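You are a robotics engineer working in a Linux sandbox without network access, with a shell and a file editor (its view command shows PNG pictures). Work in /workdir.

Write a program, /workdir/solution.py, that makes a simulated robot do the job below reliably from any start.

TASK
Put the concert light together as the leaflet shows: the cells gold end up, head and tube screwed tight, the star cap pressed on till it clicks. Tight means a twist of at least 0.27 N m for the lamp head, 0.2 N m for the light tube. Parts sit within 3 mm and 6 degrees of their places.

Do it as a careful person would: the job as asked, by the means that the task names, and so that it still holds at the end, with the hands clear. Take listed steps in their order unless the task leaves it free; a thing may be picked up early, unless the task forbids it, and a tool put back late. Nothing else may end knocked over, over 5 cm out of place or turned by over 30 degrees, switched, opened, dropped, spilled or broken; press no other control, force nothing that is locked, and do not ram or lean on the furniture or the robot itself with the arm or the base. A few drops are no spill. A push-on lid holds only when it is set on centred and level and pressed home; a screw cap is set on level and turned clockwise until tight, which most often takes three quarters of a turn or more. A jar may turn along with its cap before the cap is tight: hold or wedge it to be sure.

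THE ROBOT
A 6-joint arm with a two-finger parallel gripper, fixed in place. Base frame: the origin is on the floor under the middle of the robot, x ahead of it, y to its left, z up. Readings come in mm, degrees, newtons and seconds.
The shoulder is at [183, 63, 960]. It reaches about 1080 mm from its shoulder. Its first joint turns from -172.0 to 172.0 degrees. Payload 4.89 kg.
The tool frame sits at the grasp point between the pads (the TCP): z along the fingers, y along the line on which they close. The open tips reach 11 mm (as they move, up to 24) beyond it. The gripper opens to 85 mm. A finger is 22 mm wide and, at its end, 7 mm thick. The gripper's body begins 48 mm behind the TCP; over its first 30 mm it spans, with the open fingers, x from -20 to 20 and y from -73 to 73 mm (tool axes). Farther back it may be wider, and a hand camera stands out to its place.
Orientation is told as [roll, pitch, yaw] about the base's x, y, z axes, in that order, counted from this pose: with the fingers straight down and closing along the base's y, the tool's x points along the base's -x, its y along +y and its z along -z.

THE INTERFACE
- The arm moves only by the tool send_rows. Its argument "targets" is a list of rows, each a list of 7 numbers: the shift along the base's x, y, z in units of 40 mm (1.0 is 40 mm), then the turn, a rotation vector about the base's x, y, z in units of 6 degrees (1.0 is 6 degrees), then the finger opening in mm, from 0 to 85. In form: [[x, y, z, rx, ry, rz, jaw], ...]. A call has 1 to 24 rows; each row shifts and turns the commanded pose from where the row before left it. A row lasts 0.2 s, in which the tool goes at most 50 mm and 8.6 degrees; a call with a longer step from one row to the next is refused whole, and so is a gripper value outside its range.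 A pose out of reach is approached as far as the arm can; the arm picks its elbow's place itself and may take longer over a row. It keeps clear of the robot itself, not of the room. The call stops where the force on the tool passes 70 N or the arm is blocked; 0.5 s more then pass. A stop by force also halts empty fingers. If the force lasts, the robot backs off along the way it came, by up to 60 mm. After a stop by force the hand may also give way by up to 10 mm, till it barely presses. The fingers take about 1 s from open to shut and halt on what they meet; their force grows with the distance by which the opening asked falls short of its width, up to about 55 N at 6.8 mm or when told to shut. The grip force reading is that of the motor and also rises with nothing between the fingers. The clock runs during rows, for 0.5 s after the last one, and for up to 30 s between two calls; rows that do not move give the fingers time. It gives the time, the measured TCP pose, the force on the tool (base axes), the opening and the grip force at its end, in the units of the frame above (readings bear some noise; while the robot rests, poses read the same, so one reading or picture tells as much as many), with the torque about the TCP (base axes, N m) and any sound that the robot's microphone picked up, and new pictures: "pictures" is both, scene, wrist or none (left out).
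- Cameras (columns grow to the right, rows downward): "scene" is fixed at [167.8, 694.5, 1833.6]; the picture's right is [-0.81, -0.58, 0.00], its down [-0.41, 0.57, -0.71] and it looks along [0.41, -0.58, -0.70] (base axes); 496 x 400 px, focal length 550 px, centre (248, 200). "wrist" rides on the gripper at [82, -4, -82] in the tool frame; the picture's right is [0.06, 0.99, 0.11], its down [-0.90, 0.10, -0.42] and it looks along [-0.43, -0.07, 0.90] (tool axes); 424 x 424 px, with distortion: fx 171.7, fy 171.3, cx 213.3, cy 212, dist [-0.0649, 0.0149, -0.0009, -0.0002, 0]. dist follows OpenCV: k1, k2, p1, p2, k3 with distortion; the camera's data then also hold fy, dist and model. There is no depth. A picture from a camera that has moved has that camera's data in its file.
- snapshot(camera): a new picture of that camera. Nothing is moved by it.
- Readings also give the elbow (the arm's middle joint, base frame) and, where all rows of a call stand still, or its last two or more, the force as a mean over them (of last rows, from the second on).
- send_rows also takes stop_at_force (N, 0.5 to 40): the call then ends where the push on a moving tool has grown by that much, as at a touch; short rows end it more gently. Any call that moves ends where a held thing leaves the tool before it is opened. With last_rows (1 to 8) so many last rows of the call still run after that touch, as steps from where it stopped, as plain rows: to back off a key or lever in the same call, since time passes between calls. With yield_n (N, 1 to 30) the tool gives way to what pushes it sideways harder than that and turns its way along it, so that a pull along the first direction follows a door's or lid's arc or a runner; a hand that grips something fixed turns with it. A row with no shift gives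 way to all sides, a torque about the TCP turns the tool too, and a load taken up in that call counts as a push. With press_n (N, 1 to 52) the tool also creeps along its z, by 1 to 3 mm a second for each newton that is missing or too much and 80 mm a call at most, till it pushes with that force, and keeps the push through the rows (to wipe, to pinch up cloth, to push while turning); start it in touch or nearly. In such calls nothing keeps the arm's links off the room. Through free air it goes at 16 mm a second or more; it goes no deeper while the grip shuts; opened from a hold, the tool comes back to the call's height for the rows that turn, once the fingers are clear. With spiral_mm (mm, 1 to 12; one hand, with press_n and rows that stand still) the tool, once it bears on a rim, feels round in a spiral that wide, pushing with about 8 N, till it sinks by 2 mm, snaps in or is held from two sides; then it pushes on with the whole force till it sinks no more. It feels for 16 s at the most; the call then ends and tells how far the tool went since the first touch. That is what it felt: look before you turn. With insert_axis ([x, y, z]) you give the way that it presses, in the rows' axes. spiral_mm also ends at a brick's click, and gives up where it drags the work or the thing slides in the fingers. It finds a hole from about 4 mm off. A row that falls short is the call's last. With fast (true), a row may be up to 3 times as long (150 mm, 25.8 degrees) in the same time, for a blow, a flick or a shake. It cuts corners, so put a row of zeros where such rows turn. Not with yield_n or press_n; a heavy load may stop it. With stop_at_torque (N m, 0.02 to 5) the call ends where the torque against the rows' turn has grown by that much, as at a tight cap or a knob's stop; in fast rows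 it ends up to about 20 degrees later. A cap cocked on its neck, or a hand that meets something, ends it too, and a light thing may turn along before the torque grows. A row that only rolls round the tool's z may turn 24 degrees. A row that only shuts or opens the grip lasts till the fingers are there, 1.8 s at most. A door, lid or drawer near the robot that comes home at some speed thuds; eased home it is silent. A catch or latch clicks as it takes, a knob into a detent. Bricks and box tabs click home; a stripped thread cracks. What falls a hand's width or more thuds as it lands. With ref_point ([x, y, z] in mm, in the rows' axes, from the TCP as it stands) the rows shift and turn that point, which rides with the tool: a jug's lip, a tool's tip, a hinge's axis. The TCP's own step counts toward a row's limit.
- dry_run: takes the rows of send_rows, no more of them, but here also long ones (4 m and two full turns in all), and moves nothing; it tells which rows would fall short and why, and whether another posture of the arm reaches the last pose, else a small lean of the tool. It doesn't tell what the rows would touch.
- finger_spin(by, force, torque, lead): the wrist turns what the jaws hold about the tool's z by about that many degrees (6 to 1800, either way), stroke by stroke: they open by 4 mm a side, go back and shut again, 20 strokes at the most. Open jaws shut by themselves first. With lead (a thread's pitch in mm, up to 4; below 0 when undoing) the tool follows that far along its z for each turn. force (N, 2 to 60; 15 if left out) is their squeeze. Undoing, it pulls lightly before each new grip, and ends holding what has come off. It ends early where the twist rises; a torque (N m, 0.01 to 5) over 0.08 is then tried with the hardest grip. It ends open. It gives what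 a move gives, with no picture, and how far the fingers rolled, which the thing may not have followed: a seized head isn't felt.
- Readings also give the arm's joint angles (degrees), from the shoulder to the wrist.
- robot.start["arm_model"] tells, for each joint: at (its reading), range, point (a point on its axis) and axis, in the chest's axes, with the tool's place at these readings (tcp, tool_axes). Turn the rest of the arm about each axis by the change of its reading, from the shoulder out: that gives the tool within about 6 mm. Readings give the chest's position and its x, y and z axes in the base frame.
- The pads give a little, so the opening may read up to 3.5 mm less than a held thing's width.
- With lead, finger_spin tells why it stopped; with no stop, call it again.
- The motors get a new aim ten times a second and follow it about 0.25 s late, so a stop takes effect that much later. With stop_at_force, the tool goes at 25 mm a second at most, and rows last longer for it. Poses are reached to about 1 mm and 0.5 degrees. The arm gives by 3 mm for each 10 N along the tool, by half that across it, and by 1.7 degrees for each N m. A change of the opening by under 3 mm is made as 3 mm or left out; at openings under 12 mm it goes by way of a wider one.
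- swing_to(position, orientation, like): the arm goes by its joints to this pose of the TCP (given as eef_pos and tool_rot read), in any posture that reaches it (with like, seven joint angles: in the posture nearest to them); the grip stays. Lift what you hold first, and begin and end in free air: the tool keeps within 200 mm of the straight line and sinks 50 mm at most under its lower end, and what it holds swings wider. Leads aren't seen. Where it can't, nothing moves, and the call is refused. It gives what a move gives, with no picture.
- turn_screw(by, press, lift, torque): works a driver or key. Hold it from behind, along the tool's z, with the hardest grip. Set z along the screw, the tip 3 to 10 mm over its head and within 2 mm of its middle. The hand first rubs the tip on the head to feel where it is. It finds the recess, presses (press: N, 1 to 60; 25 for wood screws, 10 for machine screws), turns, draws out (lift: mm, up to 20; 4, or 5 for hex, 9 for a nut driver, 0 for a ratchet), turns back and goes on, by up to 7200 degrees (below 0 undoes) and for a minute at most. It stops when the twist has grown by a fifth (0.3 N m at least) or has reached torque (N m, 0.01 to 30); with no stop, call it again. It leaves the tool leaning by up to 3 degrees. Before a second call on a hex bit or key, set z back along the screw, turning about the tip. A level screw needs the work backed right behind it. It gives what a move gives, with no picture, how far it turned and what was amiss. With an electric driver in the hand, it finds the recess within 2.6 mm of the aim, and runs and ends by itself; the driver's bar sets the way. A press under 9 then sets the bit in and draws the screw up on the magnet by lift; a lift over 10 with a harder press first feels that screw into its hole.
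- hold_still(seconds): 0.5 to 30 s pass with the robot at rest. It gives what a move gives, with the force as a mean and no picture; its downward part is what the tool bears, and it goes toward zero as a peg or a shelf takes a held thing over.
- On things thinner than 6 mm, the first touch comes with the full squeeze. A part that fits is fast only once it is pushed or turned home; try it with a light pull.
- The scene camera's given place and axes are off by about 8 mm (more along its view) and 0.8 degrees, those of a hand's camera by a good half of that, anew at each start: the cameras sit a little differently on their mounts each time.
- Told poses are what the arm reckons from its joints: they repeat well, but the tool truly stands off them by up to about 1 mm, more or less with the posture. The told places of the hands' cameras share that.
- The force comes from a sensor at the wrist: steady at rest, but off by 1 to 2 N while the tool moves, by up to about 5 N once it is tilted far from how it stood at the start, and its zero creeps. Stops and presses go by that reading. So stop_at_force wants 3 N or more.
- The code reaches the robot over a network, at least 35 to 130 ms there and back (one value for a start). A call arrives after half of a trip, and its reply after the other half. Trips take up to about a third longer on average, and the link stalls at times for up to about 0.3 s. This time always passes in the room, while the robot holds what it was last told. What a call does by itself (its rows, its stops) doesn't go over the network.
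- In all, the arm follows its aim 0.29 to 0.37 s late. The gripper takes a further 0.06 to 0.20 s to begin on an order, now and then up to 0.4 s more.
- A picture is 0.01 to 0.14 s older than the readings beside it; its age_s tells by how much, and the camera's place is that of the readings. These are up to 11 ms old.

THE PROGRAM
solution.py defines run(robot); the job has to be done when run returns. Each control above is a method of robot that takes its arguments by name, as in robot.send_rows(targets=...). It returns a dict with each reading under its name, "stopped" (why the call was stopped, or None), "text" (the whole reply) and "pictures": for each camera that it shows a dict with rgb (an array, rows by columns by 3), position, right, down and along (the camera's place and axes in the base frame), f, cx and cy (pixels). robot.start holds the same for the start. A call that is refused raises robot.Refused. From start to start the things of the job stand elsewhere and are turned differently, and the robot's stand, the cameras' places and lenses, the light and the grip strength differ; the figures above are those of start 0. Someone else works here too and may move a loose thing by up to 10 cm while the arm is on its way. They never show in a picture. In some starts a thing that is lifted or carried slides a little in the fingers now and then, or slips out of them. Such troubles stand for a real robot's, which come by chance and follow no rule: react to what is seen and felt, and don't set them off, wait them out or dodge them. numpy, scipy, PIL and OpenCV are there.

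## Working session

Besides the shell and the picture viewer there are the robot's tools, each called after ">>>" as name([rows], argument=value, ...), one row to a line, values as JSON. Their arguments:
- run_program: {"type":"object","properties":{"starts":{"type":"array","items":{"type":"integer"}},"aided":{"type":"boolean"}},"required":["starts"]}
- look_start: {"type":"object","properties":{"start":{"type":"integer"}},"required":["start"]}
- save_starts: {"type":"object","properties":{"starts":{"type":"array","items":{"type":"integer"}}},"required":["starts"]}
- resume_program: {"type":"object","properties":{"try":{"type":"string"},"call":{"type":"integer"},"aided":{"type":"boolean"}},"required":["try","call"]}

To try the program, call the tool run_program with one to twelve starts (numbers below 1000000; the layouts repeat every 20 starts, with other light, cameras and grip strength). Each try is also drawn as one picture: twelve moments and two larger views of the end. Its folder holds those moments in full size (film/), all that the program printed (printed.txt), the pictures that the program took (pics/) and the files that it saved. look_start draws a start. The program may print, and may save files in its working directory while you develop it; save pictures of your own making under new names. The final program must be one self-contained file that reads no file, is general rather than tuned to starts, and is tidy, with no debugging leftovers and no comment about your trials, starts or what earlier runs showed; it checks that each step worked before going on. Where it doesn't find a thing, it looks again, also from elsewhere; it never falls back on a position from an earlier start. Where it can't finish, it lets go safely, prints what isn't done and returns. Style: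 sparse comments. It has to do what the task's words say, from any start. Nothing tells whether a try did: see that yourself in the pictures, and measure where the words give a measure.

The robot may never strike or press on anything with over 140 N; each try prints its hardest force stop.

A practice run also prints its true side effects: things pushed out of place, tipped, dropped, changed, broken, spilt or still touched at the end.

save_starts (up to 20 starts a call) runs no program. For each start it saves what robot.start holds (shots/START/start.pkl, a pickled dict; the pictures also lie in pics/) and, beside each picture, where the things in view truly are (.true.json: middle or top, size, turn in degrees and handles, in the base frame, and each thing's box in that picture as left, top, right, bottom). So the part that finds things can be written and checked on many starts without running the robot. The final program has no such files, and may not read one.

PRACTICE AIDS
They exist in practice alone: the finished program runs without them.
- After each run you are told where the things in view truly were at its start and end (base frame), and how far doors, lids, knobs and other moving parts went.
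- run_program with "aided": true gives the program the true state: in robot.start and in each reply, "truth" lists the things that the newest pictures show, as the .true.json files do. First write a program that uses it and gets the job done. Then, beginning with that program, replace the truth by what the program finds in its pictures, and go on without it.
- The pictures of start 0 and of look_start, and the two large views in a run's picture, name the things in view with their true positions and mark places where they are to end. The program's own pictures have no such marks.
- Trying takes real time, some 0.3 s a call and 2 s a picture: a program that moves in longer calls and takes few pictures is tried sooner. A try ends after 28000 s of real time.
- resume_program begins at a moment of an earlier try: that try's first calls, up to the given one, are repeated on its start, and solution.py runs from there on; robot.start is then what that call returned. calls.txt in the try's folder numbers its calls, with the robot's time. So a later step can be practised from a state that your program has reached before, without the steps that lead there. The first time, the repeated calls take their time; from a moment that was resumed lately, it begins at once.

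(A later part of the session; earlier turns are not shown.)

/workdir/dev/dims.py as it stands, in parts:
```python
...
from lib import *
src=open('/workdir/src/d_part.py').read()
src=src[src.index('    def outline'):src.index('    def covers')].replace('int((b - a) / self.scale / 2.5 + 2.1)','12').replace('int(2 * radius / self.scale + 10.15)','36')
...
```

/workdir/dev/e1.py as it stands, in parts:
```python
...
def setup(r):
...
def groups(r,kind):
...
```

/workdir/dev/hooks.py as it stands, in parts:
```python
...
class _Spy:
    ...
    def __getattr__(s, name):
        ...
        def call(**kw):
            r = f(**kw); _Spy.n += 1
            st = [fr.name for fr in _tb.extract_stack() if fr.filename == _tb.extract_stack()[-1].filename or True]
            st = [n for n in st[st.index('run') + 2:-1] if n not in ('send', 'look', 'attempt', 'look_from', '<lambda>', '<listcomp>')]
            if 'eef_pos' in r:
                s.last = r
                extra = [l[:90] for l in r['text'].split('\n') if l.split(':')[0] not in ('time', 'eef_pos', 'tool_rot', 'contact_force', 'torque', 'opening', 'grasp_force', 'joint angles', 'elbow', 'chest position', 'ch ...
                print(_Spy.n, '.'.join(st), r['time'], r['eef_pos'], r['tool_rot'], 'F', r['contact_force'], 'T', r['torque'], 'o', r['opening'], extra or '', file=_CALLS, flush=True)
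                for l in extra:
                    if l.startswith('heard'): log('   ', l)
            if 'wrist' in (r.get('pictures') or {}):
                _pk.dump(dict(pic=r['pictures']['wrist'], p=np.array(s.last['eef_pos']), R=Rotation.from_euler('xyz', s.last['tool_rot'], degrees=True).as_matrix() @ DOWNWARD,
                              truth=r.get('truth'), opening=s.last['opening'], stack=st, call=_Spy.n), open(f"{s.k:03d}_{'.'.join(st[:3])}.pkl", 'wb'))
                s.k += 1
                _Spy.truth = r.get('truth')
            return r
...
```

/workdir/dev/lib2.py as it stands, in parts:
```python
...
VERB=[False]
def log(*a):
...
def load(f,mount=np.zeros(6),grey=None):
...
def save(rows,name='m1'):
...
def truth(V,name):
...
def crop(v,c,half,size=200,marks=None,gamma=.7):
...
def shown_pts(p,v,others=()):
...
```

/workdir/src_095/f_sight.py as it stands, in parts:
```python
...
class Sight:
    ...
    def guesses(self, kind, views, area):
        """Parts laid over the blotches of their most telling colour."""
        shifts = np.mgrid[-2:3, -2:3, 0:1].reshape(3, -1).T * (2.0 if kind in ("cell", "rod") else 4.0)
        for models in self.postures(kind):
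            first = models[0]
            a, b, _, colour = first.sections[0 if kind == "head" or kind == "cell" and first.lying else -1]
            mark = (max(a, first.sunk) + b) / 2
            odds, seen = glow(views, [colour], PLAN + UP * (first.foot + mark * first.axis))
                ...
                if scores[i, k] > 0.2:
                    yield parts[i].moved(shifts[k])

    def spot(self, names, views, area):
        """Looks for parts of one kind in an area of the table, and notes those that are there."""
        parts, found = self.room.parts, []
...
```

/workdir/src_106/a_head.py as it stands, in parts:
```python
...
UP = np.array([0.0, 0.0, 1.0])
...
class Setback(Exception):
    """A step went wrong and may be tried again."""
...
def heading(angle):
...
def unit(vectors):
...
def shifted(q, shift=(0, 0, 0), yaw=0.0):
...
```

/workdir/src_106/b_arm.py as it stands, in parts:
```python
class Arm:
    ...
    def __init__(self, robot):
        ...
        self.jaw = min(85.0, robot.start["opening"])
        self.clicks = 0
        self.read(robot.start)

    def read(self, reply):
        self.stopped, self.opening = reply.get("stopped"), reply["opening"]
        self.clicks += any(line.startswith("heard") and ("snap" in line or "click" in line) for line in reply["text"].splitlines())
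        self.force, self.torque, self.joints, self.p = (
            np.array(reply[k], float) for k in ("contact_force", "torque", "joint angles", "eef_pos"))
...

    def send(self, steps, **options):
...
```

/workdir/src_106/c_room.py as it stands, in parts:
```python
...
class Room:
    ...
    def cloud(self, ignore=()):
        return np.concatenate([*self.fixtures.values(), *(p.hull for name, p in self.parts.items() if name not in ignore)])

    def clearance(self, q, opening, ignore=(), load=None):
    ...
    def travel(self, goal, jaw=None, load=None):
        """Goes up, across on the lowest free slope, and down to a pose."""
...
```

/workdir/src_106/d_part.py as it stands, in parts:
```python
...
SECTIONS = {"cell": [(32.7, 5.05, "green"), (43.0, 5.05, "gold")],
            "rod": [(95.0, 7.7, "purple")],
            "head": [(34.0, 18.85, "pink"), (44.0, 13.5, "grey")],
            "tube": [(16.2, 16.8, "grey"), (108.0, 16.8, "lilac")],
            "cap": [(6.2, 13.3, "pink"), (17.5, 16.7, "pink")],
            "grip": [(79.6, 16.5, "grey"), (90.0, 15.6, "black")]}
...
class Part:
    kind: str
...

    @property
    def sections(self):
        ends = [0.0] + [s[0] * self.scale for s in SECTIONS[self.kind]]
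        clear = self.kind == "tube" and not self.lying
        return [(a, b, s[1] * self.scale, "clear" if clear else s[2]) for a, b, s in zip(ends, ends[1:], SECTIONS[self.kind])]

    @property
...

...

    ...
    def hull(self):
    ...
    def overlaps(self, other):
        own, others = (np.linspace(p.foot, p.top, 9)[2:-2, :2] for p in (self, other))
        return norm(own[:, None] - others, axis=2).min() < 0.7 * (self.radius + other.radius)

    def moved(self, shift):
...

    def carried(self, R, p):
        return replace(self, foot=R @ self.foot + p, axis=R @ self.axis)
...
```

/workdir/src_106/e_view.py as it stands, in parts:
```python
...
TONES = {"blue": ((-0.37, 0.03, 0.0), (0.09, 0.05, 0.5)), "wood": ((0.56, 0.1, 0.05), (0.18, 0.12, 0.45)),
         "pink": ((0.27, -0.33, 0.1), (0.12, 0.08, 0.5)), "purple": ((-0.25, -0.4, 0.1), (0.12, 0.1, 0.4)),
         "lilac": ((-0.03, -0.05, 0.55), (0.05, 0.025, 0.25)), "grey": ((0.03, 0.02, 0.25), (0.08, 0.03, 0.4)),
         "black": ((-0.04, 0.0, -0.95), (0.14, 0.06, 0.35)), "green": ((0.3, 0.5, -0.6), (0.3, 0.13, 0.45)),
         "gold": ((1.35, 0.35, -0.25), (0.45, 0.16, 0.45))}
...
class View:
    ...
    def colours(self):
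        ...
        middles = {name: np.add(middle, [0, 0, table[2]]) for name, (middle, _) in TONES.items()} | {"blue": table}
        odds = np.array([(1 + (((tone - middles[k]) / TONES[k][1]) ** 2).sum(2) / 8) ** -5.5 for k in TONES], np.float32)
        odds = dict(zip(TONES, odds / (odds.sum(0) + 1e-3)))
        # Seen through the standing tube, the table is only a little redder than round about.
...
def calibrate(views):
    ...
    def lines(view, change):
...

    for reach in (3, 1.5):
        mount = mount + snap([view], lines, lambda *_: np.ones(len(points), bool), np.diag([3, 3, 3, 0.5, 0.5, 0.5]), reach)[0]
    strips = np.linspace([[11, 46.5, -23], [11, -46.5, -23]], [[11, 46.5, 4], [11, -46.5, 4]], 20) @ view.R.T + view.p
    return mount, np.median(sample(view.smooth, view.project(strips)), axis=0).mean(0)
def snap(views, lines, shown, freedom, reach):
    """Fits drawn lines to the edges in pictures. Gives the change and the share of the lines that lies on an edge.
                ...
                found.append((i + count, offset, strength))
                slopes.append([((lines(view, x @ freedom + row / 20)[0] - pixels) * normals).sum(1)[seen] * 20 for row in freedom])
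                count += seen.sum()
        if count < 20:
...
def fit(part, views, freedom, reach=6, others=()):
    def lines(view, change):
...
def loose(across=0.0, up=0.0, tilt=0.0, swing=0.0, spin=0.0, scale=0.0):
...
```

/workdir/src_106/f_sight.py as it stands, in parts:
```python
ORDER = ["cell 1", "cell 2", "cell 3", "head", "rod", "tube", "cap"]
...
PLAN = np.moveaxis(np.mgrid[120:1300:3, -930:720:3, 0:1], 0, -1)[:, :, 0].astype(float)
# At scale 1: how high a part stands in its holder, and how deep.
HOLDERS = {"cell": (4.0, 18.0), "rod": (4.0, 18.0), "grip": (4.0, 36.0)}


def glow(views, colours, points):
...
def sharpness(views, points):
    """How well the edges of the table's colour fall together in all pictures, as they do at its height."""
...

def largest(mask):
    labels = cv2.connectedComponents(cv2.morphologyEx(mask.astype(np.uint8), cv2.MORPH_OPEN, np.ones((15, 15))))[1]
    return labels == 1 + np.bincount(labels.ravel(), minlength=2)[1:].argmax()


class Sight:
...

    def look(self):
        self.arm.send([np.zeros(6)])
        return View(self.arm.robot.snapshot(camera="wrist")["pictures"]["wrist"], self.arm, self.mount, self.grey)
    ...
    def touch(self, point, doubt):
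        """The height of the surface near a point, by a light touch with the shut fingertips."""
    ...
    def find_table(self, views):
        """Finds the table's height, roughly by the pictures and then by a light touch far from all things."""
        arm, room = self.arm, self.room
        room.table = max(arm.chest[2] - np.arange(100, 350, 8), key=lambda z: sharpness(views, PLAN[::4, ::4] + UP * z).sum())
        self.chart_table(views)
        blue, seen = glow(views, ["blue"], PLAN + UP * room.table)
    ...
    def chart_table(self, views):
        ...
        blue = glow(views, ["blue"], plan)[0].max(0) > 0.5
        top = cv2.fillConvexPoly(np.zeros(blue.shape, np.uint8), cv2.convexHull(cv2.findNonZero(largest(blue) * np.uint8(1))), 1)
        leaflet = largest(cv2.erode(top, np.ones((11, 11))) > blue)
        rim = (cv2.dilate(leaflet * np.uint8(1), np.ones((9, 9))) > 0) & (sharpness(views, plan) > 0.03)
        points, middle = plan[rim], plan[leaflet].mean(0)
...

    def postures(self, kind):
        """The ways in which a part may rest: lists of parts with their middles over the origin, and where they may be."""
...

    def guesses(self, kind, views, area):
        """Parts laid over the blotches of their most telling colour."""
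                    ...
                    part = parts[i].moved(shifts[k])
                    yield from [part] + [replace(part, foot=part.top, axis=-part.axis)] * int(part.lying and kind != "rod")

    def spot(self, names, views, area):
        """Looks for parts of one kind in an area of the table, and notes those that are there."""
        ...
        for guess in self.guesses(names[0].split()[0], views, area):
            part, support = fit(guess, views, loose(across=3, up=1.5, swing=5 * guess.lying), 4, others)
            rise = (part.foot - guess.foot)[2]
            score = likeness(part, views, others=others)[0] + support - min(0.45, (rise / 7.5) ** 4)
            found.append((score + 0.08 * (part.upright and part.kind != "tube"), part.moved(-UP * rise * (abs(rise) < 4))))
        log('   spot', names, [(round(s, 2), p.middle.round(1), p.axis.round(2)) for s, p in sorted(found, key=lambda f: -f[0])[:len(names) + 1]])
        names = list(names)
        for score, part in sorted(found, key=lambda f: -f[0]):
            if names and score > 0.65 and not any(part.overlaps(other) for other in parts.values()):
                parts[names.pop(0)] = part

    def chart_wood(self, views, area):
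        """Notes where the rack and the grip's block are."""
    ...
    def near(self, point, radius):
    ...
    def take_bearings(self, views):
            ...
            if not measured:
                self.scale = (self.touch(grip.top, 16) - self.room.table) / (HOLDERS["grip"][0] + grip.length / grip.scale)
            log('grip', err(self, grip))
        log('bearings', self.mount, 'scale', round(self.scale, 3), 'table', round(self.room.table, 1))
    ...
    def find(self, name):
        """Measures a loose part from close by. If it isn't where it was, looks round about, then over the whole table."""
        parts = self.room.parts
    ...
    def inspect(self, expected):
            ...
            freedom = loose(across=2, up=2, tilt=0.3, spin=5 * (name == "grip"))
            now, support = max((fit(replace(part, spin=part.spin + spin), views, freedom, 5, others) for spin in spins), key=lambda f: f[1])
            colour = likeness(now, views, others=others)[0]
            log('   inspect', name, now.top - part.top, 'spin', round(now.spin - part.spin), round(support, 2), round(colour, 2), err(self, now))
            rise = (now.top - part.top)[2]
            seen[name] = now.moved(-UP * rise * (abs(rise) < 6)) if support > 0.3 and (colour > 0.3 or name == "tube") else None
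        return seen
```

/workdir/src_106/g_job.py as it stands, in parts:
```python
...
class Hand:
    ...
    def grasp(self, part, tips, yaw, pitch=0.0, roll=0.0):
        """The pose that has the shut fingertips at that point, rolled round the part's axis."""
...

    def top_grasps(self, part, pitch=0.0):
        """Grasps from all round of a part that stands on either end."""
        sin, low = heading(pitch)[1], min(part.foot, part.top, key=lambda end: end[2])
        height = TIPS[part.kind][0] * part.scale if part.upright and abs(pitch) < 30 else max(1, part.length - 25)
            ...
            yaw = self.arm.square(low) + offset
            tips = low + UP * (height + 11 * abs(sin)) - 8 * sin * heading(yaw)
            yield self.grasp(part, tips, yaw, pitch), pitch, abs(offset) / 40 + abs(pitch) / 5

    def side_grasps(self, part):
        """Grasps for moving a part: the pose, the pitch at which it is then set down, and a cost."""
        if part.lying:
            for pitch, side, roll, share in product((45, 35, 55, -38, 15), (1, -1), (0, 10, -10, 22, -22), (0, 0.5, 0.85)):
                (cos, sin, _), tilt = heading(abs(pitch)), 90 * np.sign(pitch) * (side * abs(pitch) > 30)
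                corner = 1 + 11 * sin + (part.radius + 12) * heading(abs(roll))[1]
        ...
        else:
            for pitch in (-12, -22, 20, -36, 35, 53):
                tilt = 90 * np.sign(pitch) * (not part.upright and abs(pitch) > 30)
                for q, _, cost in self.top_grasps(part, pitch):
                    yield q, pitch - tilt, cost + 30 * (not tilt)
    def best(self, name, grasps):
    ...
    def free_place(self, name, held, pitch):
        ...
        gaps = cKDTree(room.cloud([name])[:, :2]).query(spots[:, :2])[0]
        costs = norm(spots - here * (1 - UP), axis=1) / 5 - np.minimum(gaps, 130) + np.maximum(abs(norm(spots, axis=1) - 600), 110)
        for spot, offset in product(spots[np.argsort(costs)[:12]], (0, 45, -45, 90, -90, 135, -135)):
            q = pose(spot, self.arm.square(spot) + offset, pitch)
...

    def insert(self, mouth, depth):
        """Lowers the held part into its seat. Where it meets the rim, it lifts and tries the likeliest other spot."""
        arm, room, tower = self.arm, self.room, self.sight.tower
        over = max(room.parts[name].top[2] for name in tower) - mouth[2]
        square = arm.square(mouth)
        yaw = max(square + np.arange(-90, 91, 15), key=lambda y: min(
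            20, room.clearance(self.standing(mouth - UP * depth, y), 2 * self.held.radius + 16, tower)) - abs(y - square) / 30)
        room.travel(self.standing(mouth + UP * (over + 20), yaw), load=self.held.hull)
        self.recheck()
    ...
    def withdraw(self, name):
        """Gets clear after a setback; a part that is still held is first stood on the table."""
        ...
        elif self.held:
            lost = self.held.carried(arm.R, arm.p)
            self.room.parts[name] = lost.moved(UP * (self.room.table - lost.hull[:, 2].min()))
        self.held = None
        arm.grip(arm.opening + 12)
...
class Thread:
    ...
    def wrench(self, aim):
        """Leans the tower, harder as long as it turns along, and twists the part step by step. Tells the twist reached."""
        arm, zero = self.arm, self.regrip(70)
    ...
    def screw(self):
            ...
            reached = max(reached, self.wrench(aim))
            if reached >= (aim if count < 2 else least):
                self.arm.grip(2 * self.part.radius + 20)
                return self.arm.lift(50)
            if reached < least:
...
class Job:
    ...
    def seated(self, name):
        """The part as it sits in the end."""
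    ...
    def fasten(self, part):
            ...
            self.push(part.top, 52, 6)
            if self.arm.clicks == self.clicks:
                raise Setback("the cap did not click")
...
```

```bash
cd /workdir && cat dev/lib2.py | head -40; OMP_NUM_THREADS=1 python - <<'E'
exec(open('dev/e1.py').read())
for run in ('105_start241','105_start244','105_start245','104_start244','104_start257','105_start242'):
    r='runs/'+run; L=open(r+'/log.txt').read()
    s,t=map(float,re.findall(r'scale ([0-9.]+) table ([0-9.]+)',L)[-1])
    g=groups(r,'find')
    d=pickle.load(open(g[-1][0],'rb'))
    print(run,s,t,d['call'])
    for T in d['truth']:
        if T['name'] in ('slim cell','light grip','lamp head'): print('   ',T['name'],T['centre'],T['tilt'],round((T['centre'][2]-t)/s,1))
E
```

```text
import pickle,glob,sys,time,os,json
from types import SimpleNamespace as NS
from PIL import Image
for f in ('a_head','b_arm','c_room','d_part','e_view','f_sight','g_job'):
    exec(compile(open(f'/workdir/src/{f}.py').read(),f,'exec'))
np.set_printoptions(precision=2,suppress=True,linewidth=200)
VERB=[False]
def log(*a):
    if VERB[0]: print(*[str(x).replace('np.float64','').replace('array','') for x in a])
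def err(*a): return ''
def load(f,mount=np.zeros(6),grey=None):
    d=pickle.load(open(f,'rb'))
    v=View(d['pic'],NS(p=d['p'],R=d['R'],opening=d['opening']),mount,grey); v.truth=d['truth']; v.file=f
    return v
def files(run,pat=''): return sorted(glob.glob(f'{run}/*{pat}*.pkl'))
def save(rows,name='m1'):
    w=max(r.shape[1] for r in rows)
    Image.fromarray(np.vstack([np.pad(r,((0,0),(0,w-r.shape[1]),(0,0))) for r in rows]).astype(np.uint8)).save(f'/workdir/pics/{name}.png')
NAMES = {'cell': 'slim cell', 'rod': 'glitter rod', 'head': 'lamp head', 'tube': 'light tube', 'cap': 'star cap', 'grip': 'light grip'}
def truth(V,name):
    best=[]
    for v in V[::-1]:
        T=[t for t in v.truth or [] if t['name']==NAMES.get(name,name)]
        if len(T)>len(best): best=T
    return best
def crop(v,c,half,size=200,marks=None,gamma=.7):
    p=v.project(np.array(c,float)); h=half*v.K[0,0]/((c-v.eye)@v.frame[2]); k=size/2/h
    A=np.array([[k,0,size/2-.5-k*p[0]],[0,k,size/2-.5-k*p[1]]])
    im=cv2.warpAffine((255*(v.rgb/255)**gamma).astype(np.uint8),A,(size,size),flags=cv2.INTER_CUBIC)
    if marks is not None:
        for x,y in (v.project(marks)*k+A[:,2]).round().astype(int):
            if 0<=x<size-1 and 0<=y<size-1: im[y:y+1+(size>250),x:x+1+(size>250)]=[255,255,0]
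    return im
def shown_pts(p,v,others=()):
    P=p.outline(v.eye)[0]; h=p.covers(P,v.eye,-.15).any(0)|((P-p.foot)@p.axis<p.sunk-.01)
    for o in others: h|=o.covers(P,v.eye,.8).any(0)
    return P[~h&(sample(v.free,v.project(P))>.99)]
_MODEL=eval([l for l in open('/workdir/dev/hooks.py') if l.startswith('_MODEL')][0].split('=',1)[1])
def fake_job():
    start={'arm_model':_MODEL,'chest position':[0,0,960.1],'opening':85,'text':'','contact_force':[0,0,0],'torque':[0,0,0],'joint angles':[-62.8,-0.6,0,100.7,100.1,90,-62.8],'eef_pos':[399,-367,1074],'tool_rot':[0,0,0]}
105_start241 0.99 737.5 305
    slim cell [597.0, -21.0, 763.0] 0 25.8
    slim cell [587.0, -59.0, 763.0] 0 25.8
    slim cell [550.0, -220.0, 793.0] 0 56.1
    lamp head [624.0, -408.0, 759.0] 0 21.7
    light grip [540.0, -240.0, 786.0] 0 49.0
105_start244 1.033 741.3 517
    slim cell [576.0, -155.0, 828.0] 0 83.9
    slim cell [573.0, -169.0, 828.0] 0 83.9
    slim cell [585.0, -141.0, 799.0] 0 55.9
    lamp head [499.0, -201.0, 764.0] 0 22.0
    light grip [578.0, -163.0, 791.0] 0 48.1
105_start245 1.016 733.8 282
    slim cell [741.0, -136.0, 820.0] 0 84.8
    slim cell [730.0, -143.0, 820.0] 0 84.8
    slim cell [729.0, -131.0, 820.0] 2 84.8
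    lamp head [732.0, -145.0, 847.0] 21 111.4
    light grip [733.0, -137.0, 784.0] 0 49.4
104_start244 1.034 741.2 722
    slim cell [689.0, -60.0, 746.0] 90 4.6
    slim cell [593.0, 116.0, 768.0] 0 25.9
    slim cell [584.0, 76.0, 768.0] 0 25.9
    lamp head [499.0, -201.0, 764.0] 0 22.1
    light grip [578.0, -163.0, 791.0] 0 48.2
104_start257 1.027 748.4 927
    slim cell [533.0, 240.0, 774.0] 0 24.9
    slim cell [689.0, 180.0, 752.0] 90 3.5
    slim cell [672.0, 13.0, 834.0] 0 83.3
    lamp head [766.0, 42.0, 770.0] 0 21.0
    light grip [664.0, 11.0, 797.0] 0 47.3
105_start242 0.957 736.0 880
    slim cell [554.0, -263.0, 817.0] 0 84.6
    slim cell [558.0, -275.0, 817.0] 0 84.6
    slim cell [566.0, -265.0, 817.0] 0 84.6
    lamp head [559.0, -268.0, 836.0] 0 104.5
    light grip [559.0, -268.0, 784.0] 0 50.2
```

```bash
cd /workdir && python - <<'E'
import re
def sub(f,a,b):
    s=open('src/'+f).read(); assert s.count(a)==1,(f,a,s.count(a)); open('src/'+f,'w').write(s.replace(a,b))
s=open('src/f_sight.py').read()
i=s.index('    def postures('); j=s.index('    def guesses(')
s=s[:i]+'''    def floors(self, kind):
        """What a part may have come to rest on: how high that is at scale 1, and where it is."""
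        yield 0.0, self.wooden < 0.5
        grip = self.room.parts["grip"].foot
        if kind in HOLDERS:
            yield sum(HOLDERS[kind]), self.wooden > 0.2
            yield BLOCK, self.near(grip, 50)
        elif kind == "head":
            yield SECTIONS["grip"][-1][0], self.near(grip, 25)

    def postures(self, kind):
        """The ways in which a part may rest: parts with their middles over the origin, and where they may be."""
        part = Part(kind, UP * self.room.table, UP, self.scale)
        if kind in HOLDERS:
            lift, sunk = np.multiply(HOLDERS[kind], self.scale)
            yield [replace(part.moved(UP * lift), sunk=sunk)], (self.wooden > 0.2) | (kind == "grip")
        if kind in ("head", "cap"):
            yield [part.reversed()], self.wooden < 0.5
        if kind != "grip":
            for floor, where in self.floors(kind):
                standing = part.moved(UP * floor * self.scale)
                middle, ways = standing.foot + UP * part.radius, heading(np.arange(0.0, 360, 12))
                yield [standing], where
                yield [replace(part, foot=middle - way * part.length / 2, axis=way) for way in ways], where

'''+s[j:]
open('src/f_sight.py','w').write(s)
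sub('f_sight.py','''                    yield from [part] + [replace(part, foot=part.top, axis=-part.axis)] * int(part.lying and kind != "rod")
''','''                    yield part
                    if part.lying and kind != "rod":
                        yield part.reversed()
''')
sub('f_sight.py','''"grip": (4.0, 36.0)}
''','''"grip": (4.0, 36.0)}
BLOCK = 34.5
''')
sub('f_sight.py','''    def look(self):
''','''    @property
    def wooden(self):
        return cv2.blur(np.float32(self.wood), (11, 11))

    def look(self):
''')
sub('f_sight.py','''            part, support = fit(guess, views, loose(across=3, up=1.5, swing=5 * guess.lying), 4, others)
''','''            perched = guess.foot[2] > self.room.table + 2 * BLOCK
            freedom = loose(across=3, up=1.5, tilt=10 * perched, swing=5 * guess.lying)
            part, support = fit(guess, views, freedom, 4 + 4 * perched, others)
''')
sub('f_sight.py','''            found.append((score + 0.08 * (part.upright and part.kind != "tube"), part.moved(-UP * rise * (abs(rise) < 4))))
''','''            score += 0.08 * (part.upright and part.kind != "tube")
            found.append((score, part.moved(-UP * rise * (abs(rise) < 4))))
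''')
sub('d_part.py','''    def carried(self''','''    def reversed(self):
        return replace(self, foot=self.top, axis=-self.axis)

    def carried(self''')
sub('d_part.py','[2:-2, :2] for p','[2:-2] for p')
E
cat > dev/e13.py <<'E'
exec(open('/workdir/dev/e1.py').read())
VERB[0]=True
rows=[]
for run,name in (('105_start241','cell 1'),('105_start244','cell 3'),('105_start245','head')):
    r='runs/'+run
    VERB[0]=False
    J,V=setup(r); S,H,room,arm=J.sight,J.hand,J.room,J.arm
    W=[load(f,S.mount,S.grey) for f in groups(r,'find')[-1]]
    g=truth(W,'grip')[0]['centre']; G=room.parts['grip']; room.parts['grip']=G.moved((g-G.middle)*[1,1,0])
    for k,t in enumerate([t for t in truth(W,'cell') if t['centre'][2]-room.table>75]):
        room.parts[f'cell {k+7}']=Part('cell',np.array(t['centre'])-UP*21.5*S.scale,UP,S.scale,sunk=31*S.scale)
    S.chart_wood(W,S.near(W[0].p,130))
    VERB[0]=True
    S.spot([name],W,S.near(W[0].p,130))
    part=room.parts.get(name)
    if part:
        print(run,part.middle,part.axis,[t['centre'] for t in truth(W,part.kind)])
        print('  top',H.best(name,H.top_grasps(part))[:1])
        print('  side',H.best(name,H.side_grasps(part))[:2])
        rows.append(np.hstack([crop(v,part.middle,50,300,shown_pts(part,v)) for v in W]))
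save(rows)
E
OMP_NUM_THREADS=1 python dev/e13.py
```

```text
   spot ['cell 1'] [((1.46), ([ 550.3, -220.2,  792.9]), ([0., 0., 1.])), ((1.09), ([ 550.3, -220.6,  780.6]), ([0., 0., 1.]))]
105_start241 [ 550.29 -220.24  792.94] [0. 0. 1.] [[597.0, -21.0, 763.0], [587.0, -59.0, 763.0], [550.0, -220.0, 793.0]]
  top []
  side []
   spot ['cell 3'] [((1.34), ([ 585.6, -141.3,  799.1]), ([0., 0., 1.])), ((0.68), ([ 585.9, -145.9,  769.2]), ([0.99, 0.12, 0.  ]))]
105_start244 [ 585.56 -141.32  799.15] [0. 0. 1.] [[576.0, -155.0, 828.0], [573.0, -169.0, 828.0], [585.0, -141.0, 799.0]]
  top []
  side []
   spot ['head'] [((1.29), ([ 731.5, -143.5,  847. ]), ([-0.03, -0.22,  0.98])), ((0.56), ([ 735.6, -145.5,  843. ]), ([-0.8 ,  0.6 , -0.06]))]
```

View /workdir/pics/m1.png

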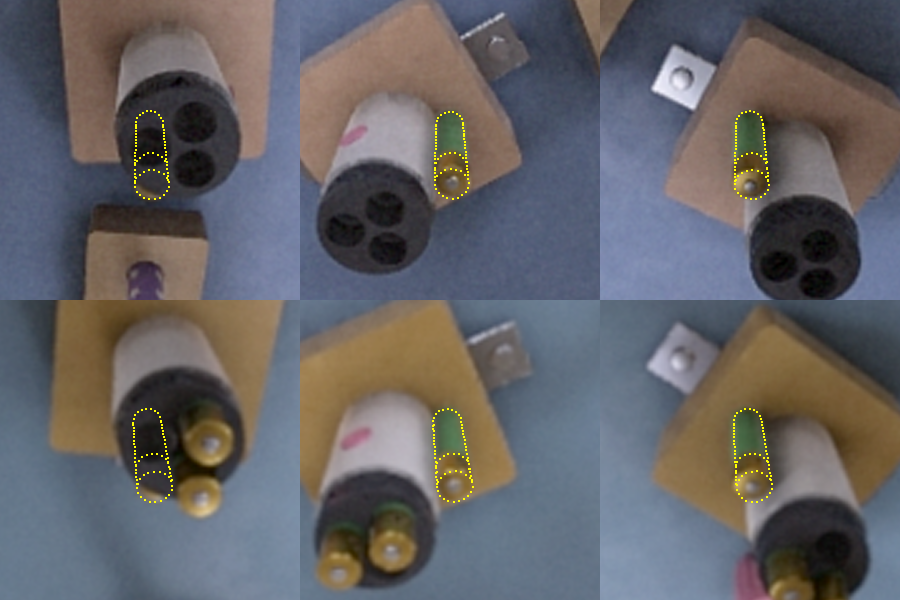

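```bash
cd /workdir && cat > dev/sub.py <<'E'
def sub(f,a,b):
    s=open('/workdir/src/'+f).read(); assert s.count(a)==1,(f,a,s.count(a)); open('/workdir/src/'+f,'w').write(s.replace(a,b))
E
python - <<'E'
exec(open('dev/sub.py').read())
sub('d_part.py','[2:-2] for p','[2:-2, :2] for p')
sub('f_sight.py','''            perched = guess.foot[2] > self.room.table + 2 * BLOCK
            freedom = loose(across=3, up=1.5, tilt=10 * perched, swing=5 * guess.lying)
            part, support = fit(guess, views, freedom, 4 + 4 * perched, others)
''','''            freedom = loose(across=3, up=1.5, tilt=10 * self.perched(guess), swing=5 * guess.lying)
            part, support = fit(guess, views, freedom, 8 if self.perched(guess) else 4, others)
''')
sub('f_sight.py','''            if names and score > 0.65 and not any(part.overlaps(other) for other in parts.values()):
''','''            if names and score > 0.65 and (self.perched(part) or not any(map(part.overlaps, parts.values()))):
''')
sub('f_sight.py','''    def chart_wood(''','''    def perched(self, part):
        return part.foot[2] > self.room.table + 2 * BLOCK

    def chart_wood(''')
sub('g_job.py','''    def top_grasps(self, part, pitch=0.0):
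        """Grasps from all round of a part that stands on either end."""
''','''    def top_grasps(self, part, pitch=0.0, back=0.0):
        """Grasps from all round of a part that stands on either end; pitched fingers may stay back from it."""
''')
sub('g_job.py','''- 8 * sin * heading(yaw)
            yield self.grasp(part, tips, yaw, pitch), pitch, abs(offset) / 40 + abs(pitch) / 5
''','''- (8 * sin - back * np.sign(sin)) * heading(yaw)
            yield self.grasp(part, tips, yaw, pitch), pitch, abs(offset) / 40 + abs(pitch) / 5 + 2 * back
''')
sub('g_job.py','''            for pitch in (-12, -22, 20, -36, 35, 53):
''','''            for pitch, back in product((-12, -22, 20, -36, 35, 53), (0, 10)):
''')
sub('g_job.py','self.top_grasps(part, pitch):','self.top_grasps(part, pitch, back):')
E
OMP_NUM_THREADS=1 python dev/e13.py
```

```text
   spot ['cell 1'] [((1.46), ([ 550.3, -220.2,  792.9]), ([0., 0., 1.])), ((1.09), ([ 550.3, -220.6,  780.6]), ([0., 0., 1.]))]
105_start241 [ 550.29 -220.24  792.94] [0. 0. 1.] [[597.0, -21.0, 763.0], [587.0, -59.0, 763.0], [550.0, -220.0, 793.0]]
  top []
  side [(array([ 558.53, -209.93,  823.51,   -9.38,    7.49, -128.62]), np.float64(29.999), np.int64(-12)), (array([ 559.81, -208.32,  824.09,  -15.63,   12.48,   51.38]), np.float64(29.999), np.int64(20))]
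   spot ['cell 3'] [((1.34), ([ 585.6, -141.3,  799.1]), ([0., 0., 1.])), ((0.68), ([ 585.9, -145.9,  769.2]), ([0.99, 0.12, 0.  ]))]
105_start244 [ 585.56 -141.32  799.15] [0. 0. 1.] [[576.0, -155.0, 828.0], [573.0, -169.0, 828.0], [585.0, -141.0, 799.0]]
  top []
  side [(array([ 592.01, -129.82,  829.95,  -10.46,    5.87, -119.3 ]), np.float64(30.4333), np.int64(-12)), (array([ 585.39, -128.13,  829.95,  -12.  ,   -0.15,  -89.3 ]), np.float64(30.4333), np.int64(-12))]
   spot ['head'] [((1.29), ([ 731.5, -143.5,  847. ]), ([-0.03, -0.22,  0.98])), ((0.56), ([ 735.6, -145.5,  843. ]), ([-0.8 ,  0.6 , -0.06]))]
105_start245 [ 731.47 -143.51  847.05] [-0.03 -0.22  0.98] [[732.0, -145.0, 847.0]]
  top [(array([ 732.2 , -138.66,  856.3 ,    0.  ,   -0.  ,  -22.91]), np.float64(58.303200000000004), 0.0)]
  side [(array([ 729.53, -137.54,  858.11,   -4.67,  -11.05,  -22.91]), np.float64(58.303200000000004), np.int64(-12)), (array([ 730.45, -136.35,  858.11,   -9.57,   -7.24,  -52.91]), np.float64(58.303200000000004), np.int64(-12))]
```

View /workdir/pics/m1.png

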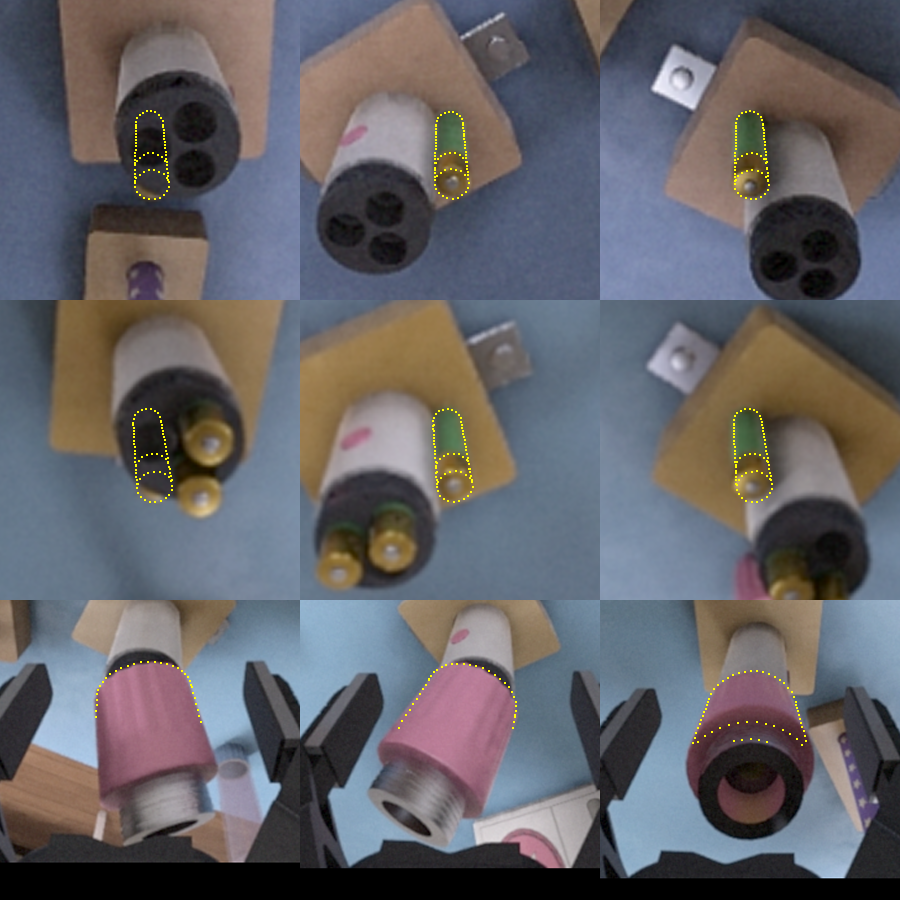

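```bash
cd /workdir && python - <<'E'
exec(open('dev/sub.py').read())
sub('g_job.py','''            lost = self.held.carried(arm.R, arm.p)
            self.room.parts[name] = lost.moved(UP * (self.room.table - lost.hull[:, 2].min()))
''','''            lost, cloud = self.held.carried(arm.R, arm.p), self.room.cloud()
            floor = cloud[norm((cloud - lost.middle)[:, :2], axis=1) < lost.radius, 2].max(initial=self.room.table)
            self.room.parts[name] = lost.moved(UP * min(0, floor - lost.hull[:, 2].min()))
''')
sub('b_arm.py','''        self.clicks += any(line.startswith("heard") and ("snap" in line or "click" in line) for line in reply["text"].splitlines())
''','''        heard = [line for line in reply["text"].splitlines() if line.startswith("heard")]
        self.clicks += any("snap" in line or "click" in line for line in heard)
''')
sub('c_room.py','''        return np.concatenate([*self.fixtures.values(), *(p.hull for name, p in self.parts.items() if name not in ignore)])
''','''        hulls = [part.hull for name, part in self.parts.items() if name not in ignore]
        return np.concatenate([*self.fixtures.values(), *hulls])
''')
sub('d_part.py','''        return [(a, b, s[1] * self.scale, "clear" if clear else s[2]) for a, b, s in zip(ends, ends[1:], SECTIONS[self.kind])]
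''','''        return [(a, b, radius * self.scale, "clear" if clear else colour)
                for a, b, (_, radius, colour) in zip(ends, ends[1:], SECTIONS[self.kind])]
''')
sub('e_view.py','''        odds = np.array([(1 + (((tone - middles[k]) / TONES[k][1]) ** 2).sum(2) / 8) ** -5.5 for k in TONES], np.float32)
''','''        odds = np.float32([(1 + (((tone - middles[k]) / TONES[k][1]) ** 2).sum(2) / 8) ** -5.5 for k in TONES])
''')
sub('e_view.py','''    for reach in (3, 1.5):
        mount = mount + snap([view], lines, lambda *_: np.ones(len(points), bool), np.diag([3, 3, 3, 0.5, 0.5, 0.5]), reach)[0]
''','''    freedom = np.diag([3, 3, 3, 0.5, 0.5, 0.5])
    for reach in (3, 1.5):
        mount = mount + snap([view], lines, lambda *_: np.ones(len(points), bool), freedom, reach)[0]
''')
sub('e_view.py','''                slopes.append([((lines(view, x @ freedom + row / 20)[0] - pixels) * normals).sum(1)[seen] * 20 for row in freedom])
''','''                nudged = np.array([lines(view, x @ freedom + row / 20)[0] for row in freedom])
                slopes.append(((nudged - pixels) * normals).sum(2)[:, seen] * 20)
''')
sub('f_sight.py','''        room.table = max(arm.chest[2] - np.arange(100, 350, 8), key=lambda z: sharpness(views, PLAN[::4, ::4] + UP * z).sum())
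''','''        heights = arm.chest[2] - np.arange(100, 350, 8)
        room.table = max(heights, key=lambda z: sharpness(views, PLAN[::4, ::4] + UP * z).sum())
''')
sub('f_sight.py','''        top = cv2.fillConvexPoly(np.zeros(blue.shape, np.uint8), cv2.convexHull(cv2.findNonZero(largest(blue) * np.uint8(1))), 1)
        leaflet = largest(cv2.erode(top, np.ones((11, 11))) > blue)
        rim = (cv2.dilate(leaflet * np.uint8(1), np.ones((9, 9))) > 0)''','''        corners = cv2.convexHull(cv2.findNonZero(np.uint8(largest(blue, "table"))))
        top = cv2.fillConvexPoly(np.zeros(blue.shape, np.uint8), corners, 1)
        leaflet = largest(cv2.erode(top, np.ones((11, 11))) > blue, "leaflet")
        rim = (cv2.dilate(np.uint8(leaflet), np.ones((9, 9))) > 0)''')
sub('f_sight.py','''def largest(mask):
    labels = cv2.connectedComponents(cv2.morphologyEx(mask.astype(np.uint8), cv2.MORPH_OPEN, np.ones((15, 15))))[1]
    return labels == 1 + np.bincount(labels.ravel(), minlength=2)[1:].argmax()
''','''def largest(mask, name):
    count, labels = cv2.connectedComponents(cv2.morphologyEx(np.uint8(mask), cv2.MORPH_OPEN, np.ones((15, 15))))
    if count < 2:
        raise Setback(f"the {name} was not found")
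    return labels == 1 + np.bincount(labels.ravel())[1:].argmax()
''')
sub('f_sight.py','''                self.scale = (self.touch(grip.top, 16) - self.room.table) / (HOLDERS["grip"][0] + grip.length / grip.scale)
''','''                height = self.touch(grip.top, 16) - self.room.table
                self.scale = height / (HOLDERS["grip"][0] + grip.length / grip.scale)
''')
sub('f_sight.py','''If it isn't where it was, looks round about, then over the whole table."""''','''If it has gone, looks round about, then over the whole table."""''')
sub('f_sight.py','''            now, support = max((fit(replace(part, spin=part.spin + spin), views, freedom, 5, others) for spin in spins), key=lambda f: f[1])
''','''            fits = [fit(replace(part, spin=part.spin + spin), views, freedom, 5, others) for spin in spins]
            now, support = max(fits, key=lambda f: f[1])
''')
sub('f_sight.py','''            seen[name] = now.moved(-UP * rise * (abs(rise) < 6)) if support > 0.3 and (colour > 0.3 or name == "tube") else None
''','''            there = support > 0.3 and (colour > 0.3 or name == "tube")
            seen[name] = now.moved(-UP * rise * (abs(rise) < 6)) if there else None
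''')
sub('g_job.py','''            for pitch, side, roll, share in product((45, 35, 55, -38, 15), (1, -1), (0, 10, -10, 22, -22), (0, 0.5, 0.85)):
''','''            pitches, rolls = (45, 35, 55, -38, 15), (0, 10, -10, 22, -22)
            for pitch, side, roll, share in product(pitches, (1, -1), rolls, (0, 0.5, 0.85)):
''')
sub('g_job.py','''        costs = norm(spots - here * (1 - UP), axis=1) / 5 - np.minimum(gaps, 130) + np.maximum(abs(norm(spots, axis=1) - 600), 110)
''','''        strain = np.maximum(abs(norm(spots, axis=1) - 600), 110)
        costs = norm(spots - here * (1 - UP), axis=1) / 5 - np.minimum(gaps, 130) + strain
''')
sub('g_job.py','''        square = arm.square(mouth)
        yaw = max(square + np.arange(-90, 91, 15), key=lambda y: min(
            20, room.clearance(self.standing(mouth - UP * depth, y), 2 * self.held.radius + 16, tower)) - abs(y - square) / 30)
''','''        yaw = self.roomiest_yaw(mouth - UP * depth)
''')
sub('g_job.py','''        arm, room, tower = self.arm, self.room, self.sight.tower
        over = max(room.parts[name].top[2] for name in tower) - mouth[2]
''','''        arm, room = self.arm, self.room
        over = max(room.parts[name].top[2] for name in self.sight.tower) - mouth[2]
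''')
sub('g_job.py','''    def insert(self''','''    def roomiest_yaw(self, foot):
        square, offsets, opening = self.arm.square(foot), np.arange(-90, 91, 15), 2 * self.held.radius + 16
        gaps = [self.room.clearance(self.standing(foot, yaw), opening, self.sight.tower) for yaw in square + offsets]
        return square + offsets[np.argmax(np.minimum(gaps, 20) - abs(offsets) / 30)]

    def insert(self''')
sub('g_job.py','''harder as long as it turns along, and twists the part step by step. Tells the twist reached."""''','''harder while it turns along, and twists the part in steps. Tells the twist reached."""''')
sub('g_job.py','''            if reached >= (aim if count < 2 else least):
''','''            if reached >= (aim if count < 2 else least):
                print(f"The {self.part.kind} is tight at {reached:.2f} N m.")
''')
E
sed -n '/^class Job/,$p' src/g_job.py | tail -n 45
```

```text
            self.sight.survey()
        self.hand.ready(name)
        grip = self.sight.inspect({"grip": self.room.parts["grip"]})["grip"]
        if not grip:
            raise Setback("the grip was not seen from close by")
        self.room.parts["grip"] = grip

    def mount(self, name, again):
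        if again:
            self.confirm(name)
        else:
            self.clicks = self.arm.clicks
        if name not in self.sight.tower:
            self.hand.pick(name, *self.hand.ready(name))
            self.place(name)
        self.fasten(self.seated(name)[0])
        if not self.confirm(name):
            raise Setback(f"the {name} does not sit in its place")

    def attempt(self, step, name):
        for k in range(8):
            try:
                if k:
                    self.hand.withdraw(name)
                step(name, k > 0)
                log('DONE', step.__name__, name)
                return True
            except (Setback, self.arm.robot.Refused) as trouble:
                log('SETBACK', trouble)
                print(f"Setback: {trouble}.")
        return False


def run(robot):
    job = Job(robot)
    left = list(ORDER)
    if job.attempt(job.prepare, "tube"):
        while left and job.attempt(job.mount, left[0]):
            left.pop(0)
    if left:
        job.attempt(lambda name, again: again or job.hand.withdraw(name), left[0])
        print("Not done:", ", ".join(left))
    else:
        job.arm.lift(80)
        print("The concert light is put together.")
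```

```bash
cd /workdir && python - <<'E'
exec(open('dev/sub.py').read())
s=open('src/g_job.py').read()
i=s.index('    def attempt(self'); j=s.index('def run(robot)')
s=s[:i]+'''    def succeeds(self, step, *args):
        try:
            step(*args)
        except (Setback, self.arm.robot.Refused) as trouble:
            log('SETBACK', trouble)
            print(f"Setback: {trouble}.")
            return False
        return True

    def attempt(self, step, name):
        """Tries a step several times, and gets clear after each setback."""
        for k in range(8):
            if self.succeeds(step, name, k > 0):
                log('DONE', step.__name__, name)
                return True
            if not any(self.succeeds(self.hand.withdraw, name) for _ in range(4)):
                break
        return False


'''+s[j:]
open('src/g_job.py','w').write(s)
sub('g_job.py','''        job.attempt(lambda name, again: again or job.hand.withdraw(name), left[0])
''','')
sub('g_job.py','self.clicks = self.arm.clicks','self.arm.clicked = False')
sub('g_job.py','if self.arm.clicks == self.clicks:','if not self.arm.clicked:')
sub('b_arm.py','self.clicks = 0','self.clicked = False')
sub('b_arm.py','self.clicks += any','self.clicked |= any')
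E
sed -i "s/'attempt', 'look_from'/'attempt', 'succeeds', '<genexpr>', 'look_from'/" dev/hooks.py
cat > dev/x_slip4.py <<'E'


_S = {'rng': None, 'done': set()}
_place = Job.place


def place(self, name):
    arm, hand, room = self.arm, self.hand, self.room
    if _S['rng'] is None:
        _S['rng'] = np.random.default_rng(int(arm.robot.start['pictures']['wrist']['f'] * 100))
    rng = _S['rng']
    if name in _S['done'] or name not in ('cell 1', 'cell 3', 'head'):
        return _place(self, name)
    _S['done'].add(name)
    mouth = self.seated(name)[1]
    spot = np.r_[mouth[:2], max(room.parts[n].top[2] for n in self.sight.tower) + 20]
    way = unit((spot - arm.p) * (1 - UP))
    q = hand.standing(spot - way * (rng.uniform(3, 12) if name == 'head' else rng.uniform(0, 25)), arm.square(mouth))
    room.travel(shifted(q, -way * 4), load=hand.held.hull)
    arm.jaw += 14
    arm.send([np.r_[way * 2, 0, 0, 0]] * 2 + [np.zeros(6)])
    log('SLIP', name, arm.p - mouth)
    raise Setback('forced')


Job.place = place


def run(robot):
    job = Job(robot)
    ok = job.attempt(job.prepare, "tube") and all(job.attempt(job.mount, n) for n in ORDER[:4])
    print('RESULT', ok, flush=True)
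print = lambda *a, _p=print, **k: _p(*a, **k) if k else None
E
./build.sh final && python dev/lint.py | head -3; ./build.sh dev dev/x_slip4.py
```

```text
 1256  7629 61816 solution.py
never called run
longest [118, 118, 119, 119, 120] over 120: 0
['# At scale 1, from the foot up: where each section ends, its radius and its colour.', "# The holes in a part's top: how many, how far off its axis, and their radius.", '# Edges of a wide open finger, its link and the palm, in tool axes.', '# Middle and spread of each colour, as logarithms: red to blue, green to both, brightness to that of the table.', '# Seen through the standing tube, the table is only a little redder than round about.', '# At scale 1: how high a part stands in its holder, and how deep.', "# At scale 1: how far above a part's foot the fingertips go, when it stands and when it lies.", '# What a part goes onto, and at scale 1 how deep: when it is let go, and in the end.', "# The twist to be felt, in N m: at least, with a margin for the sensor's noise, and if the grip holds still for it."]
 1362  8383 68361 solution.py
```

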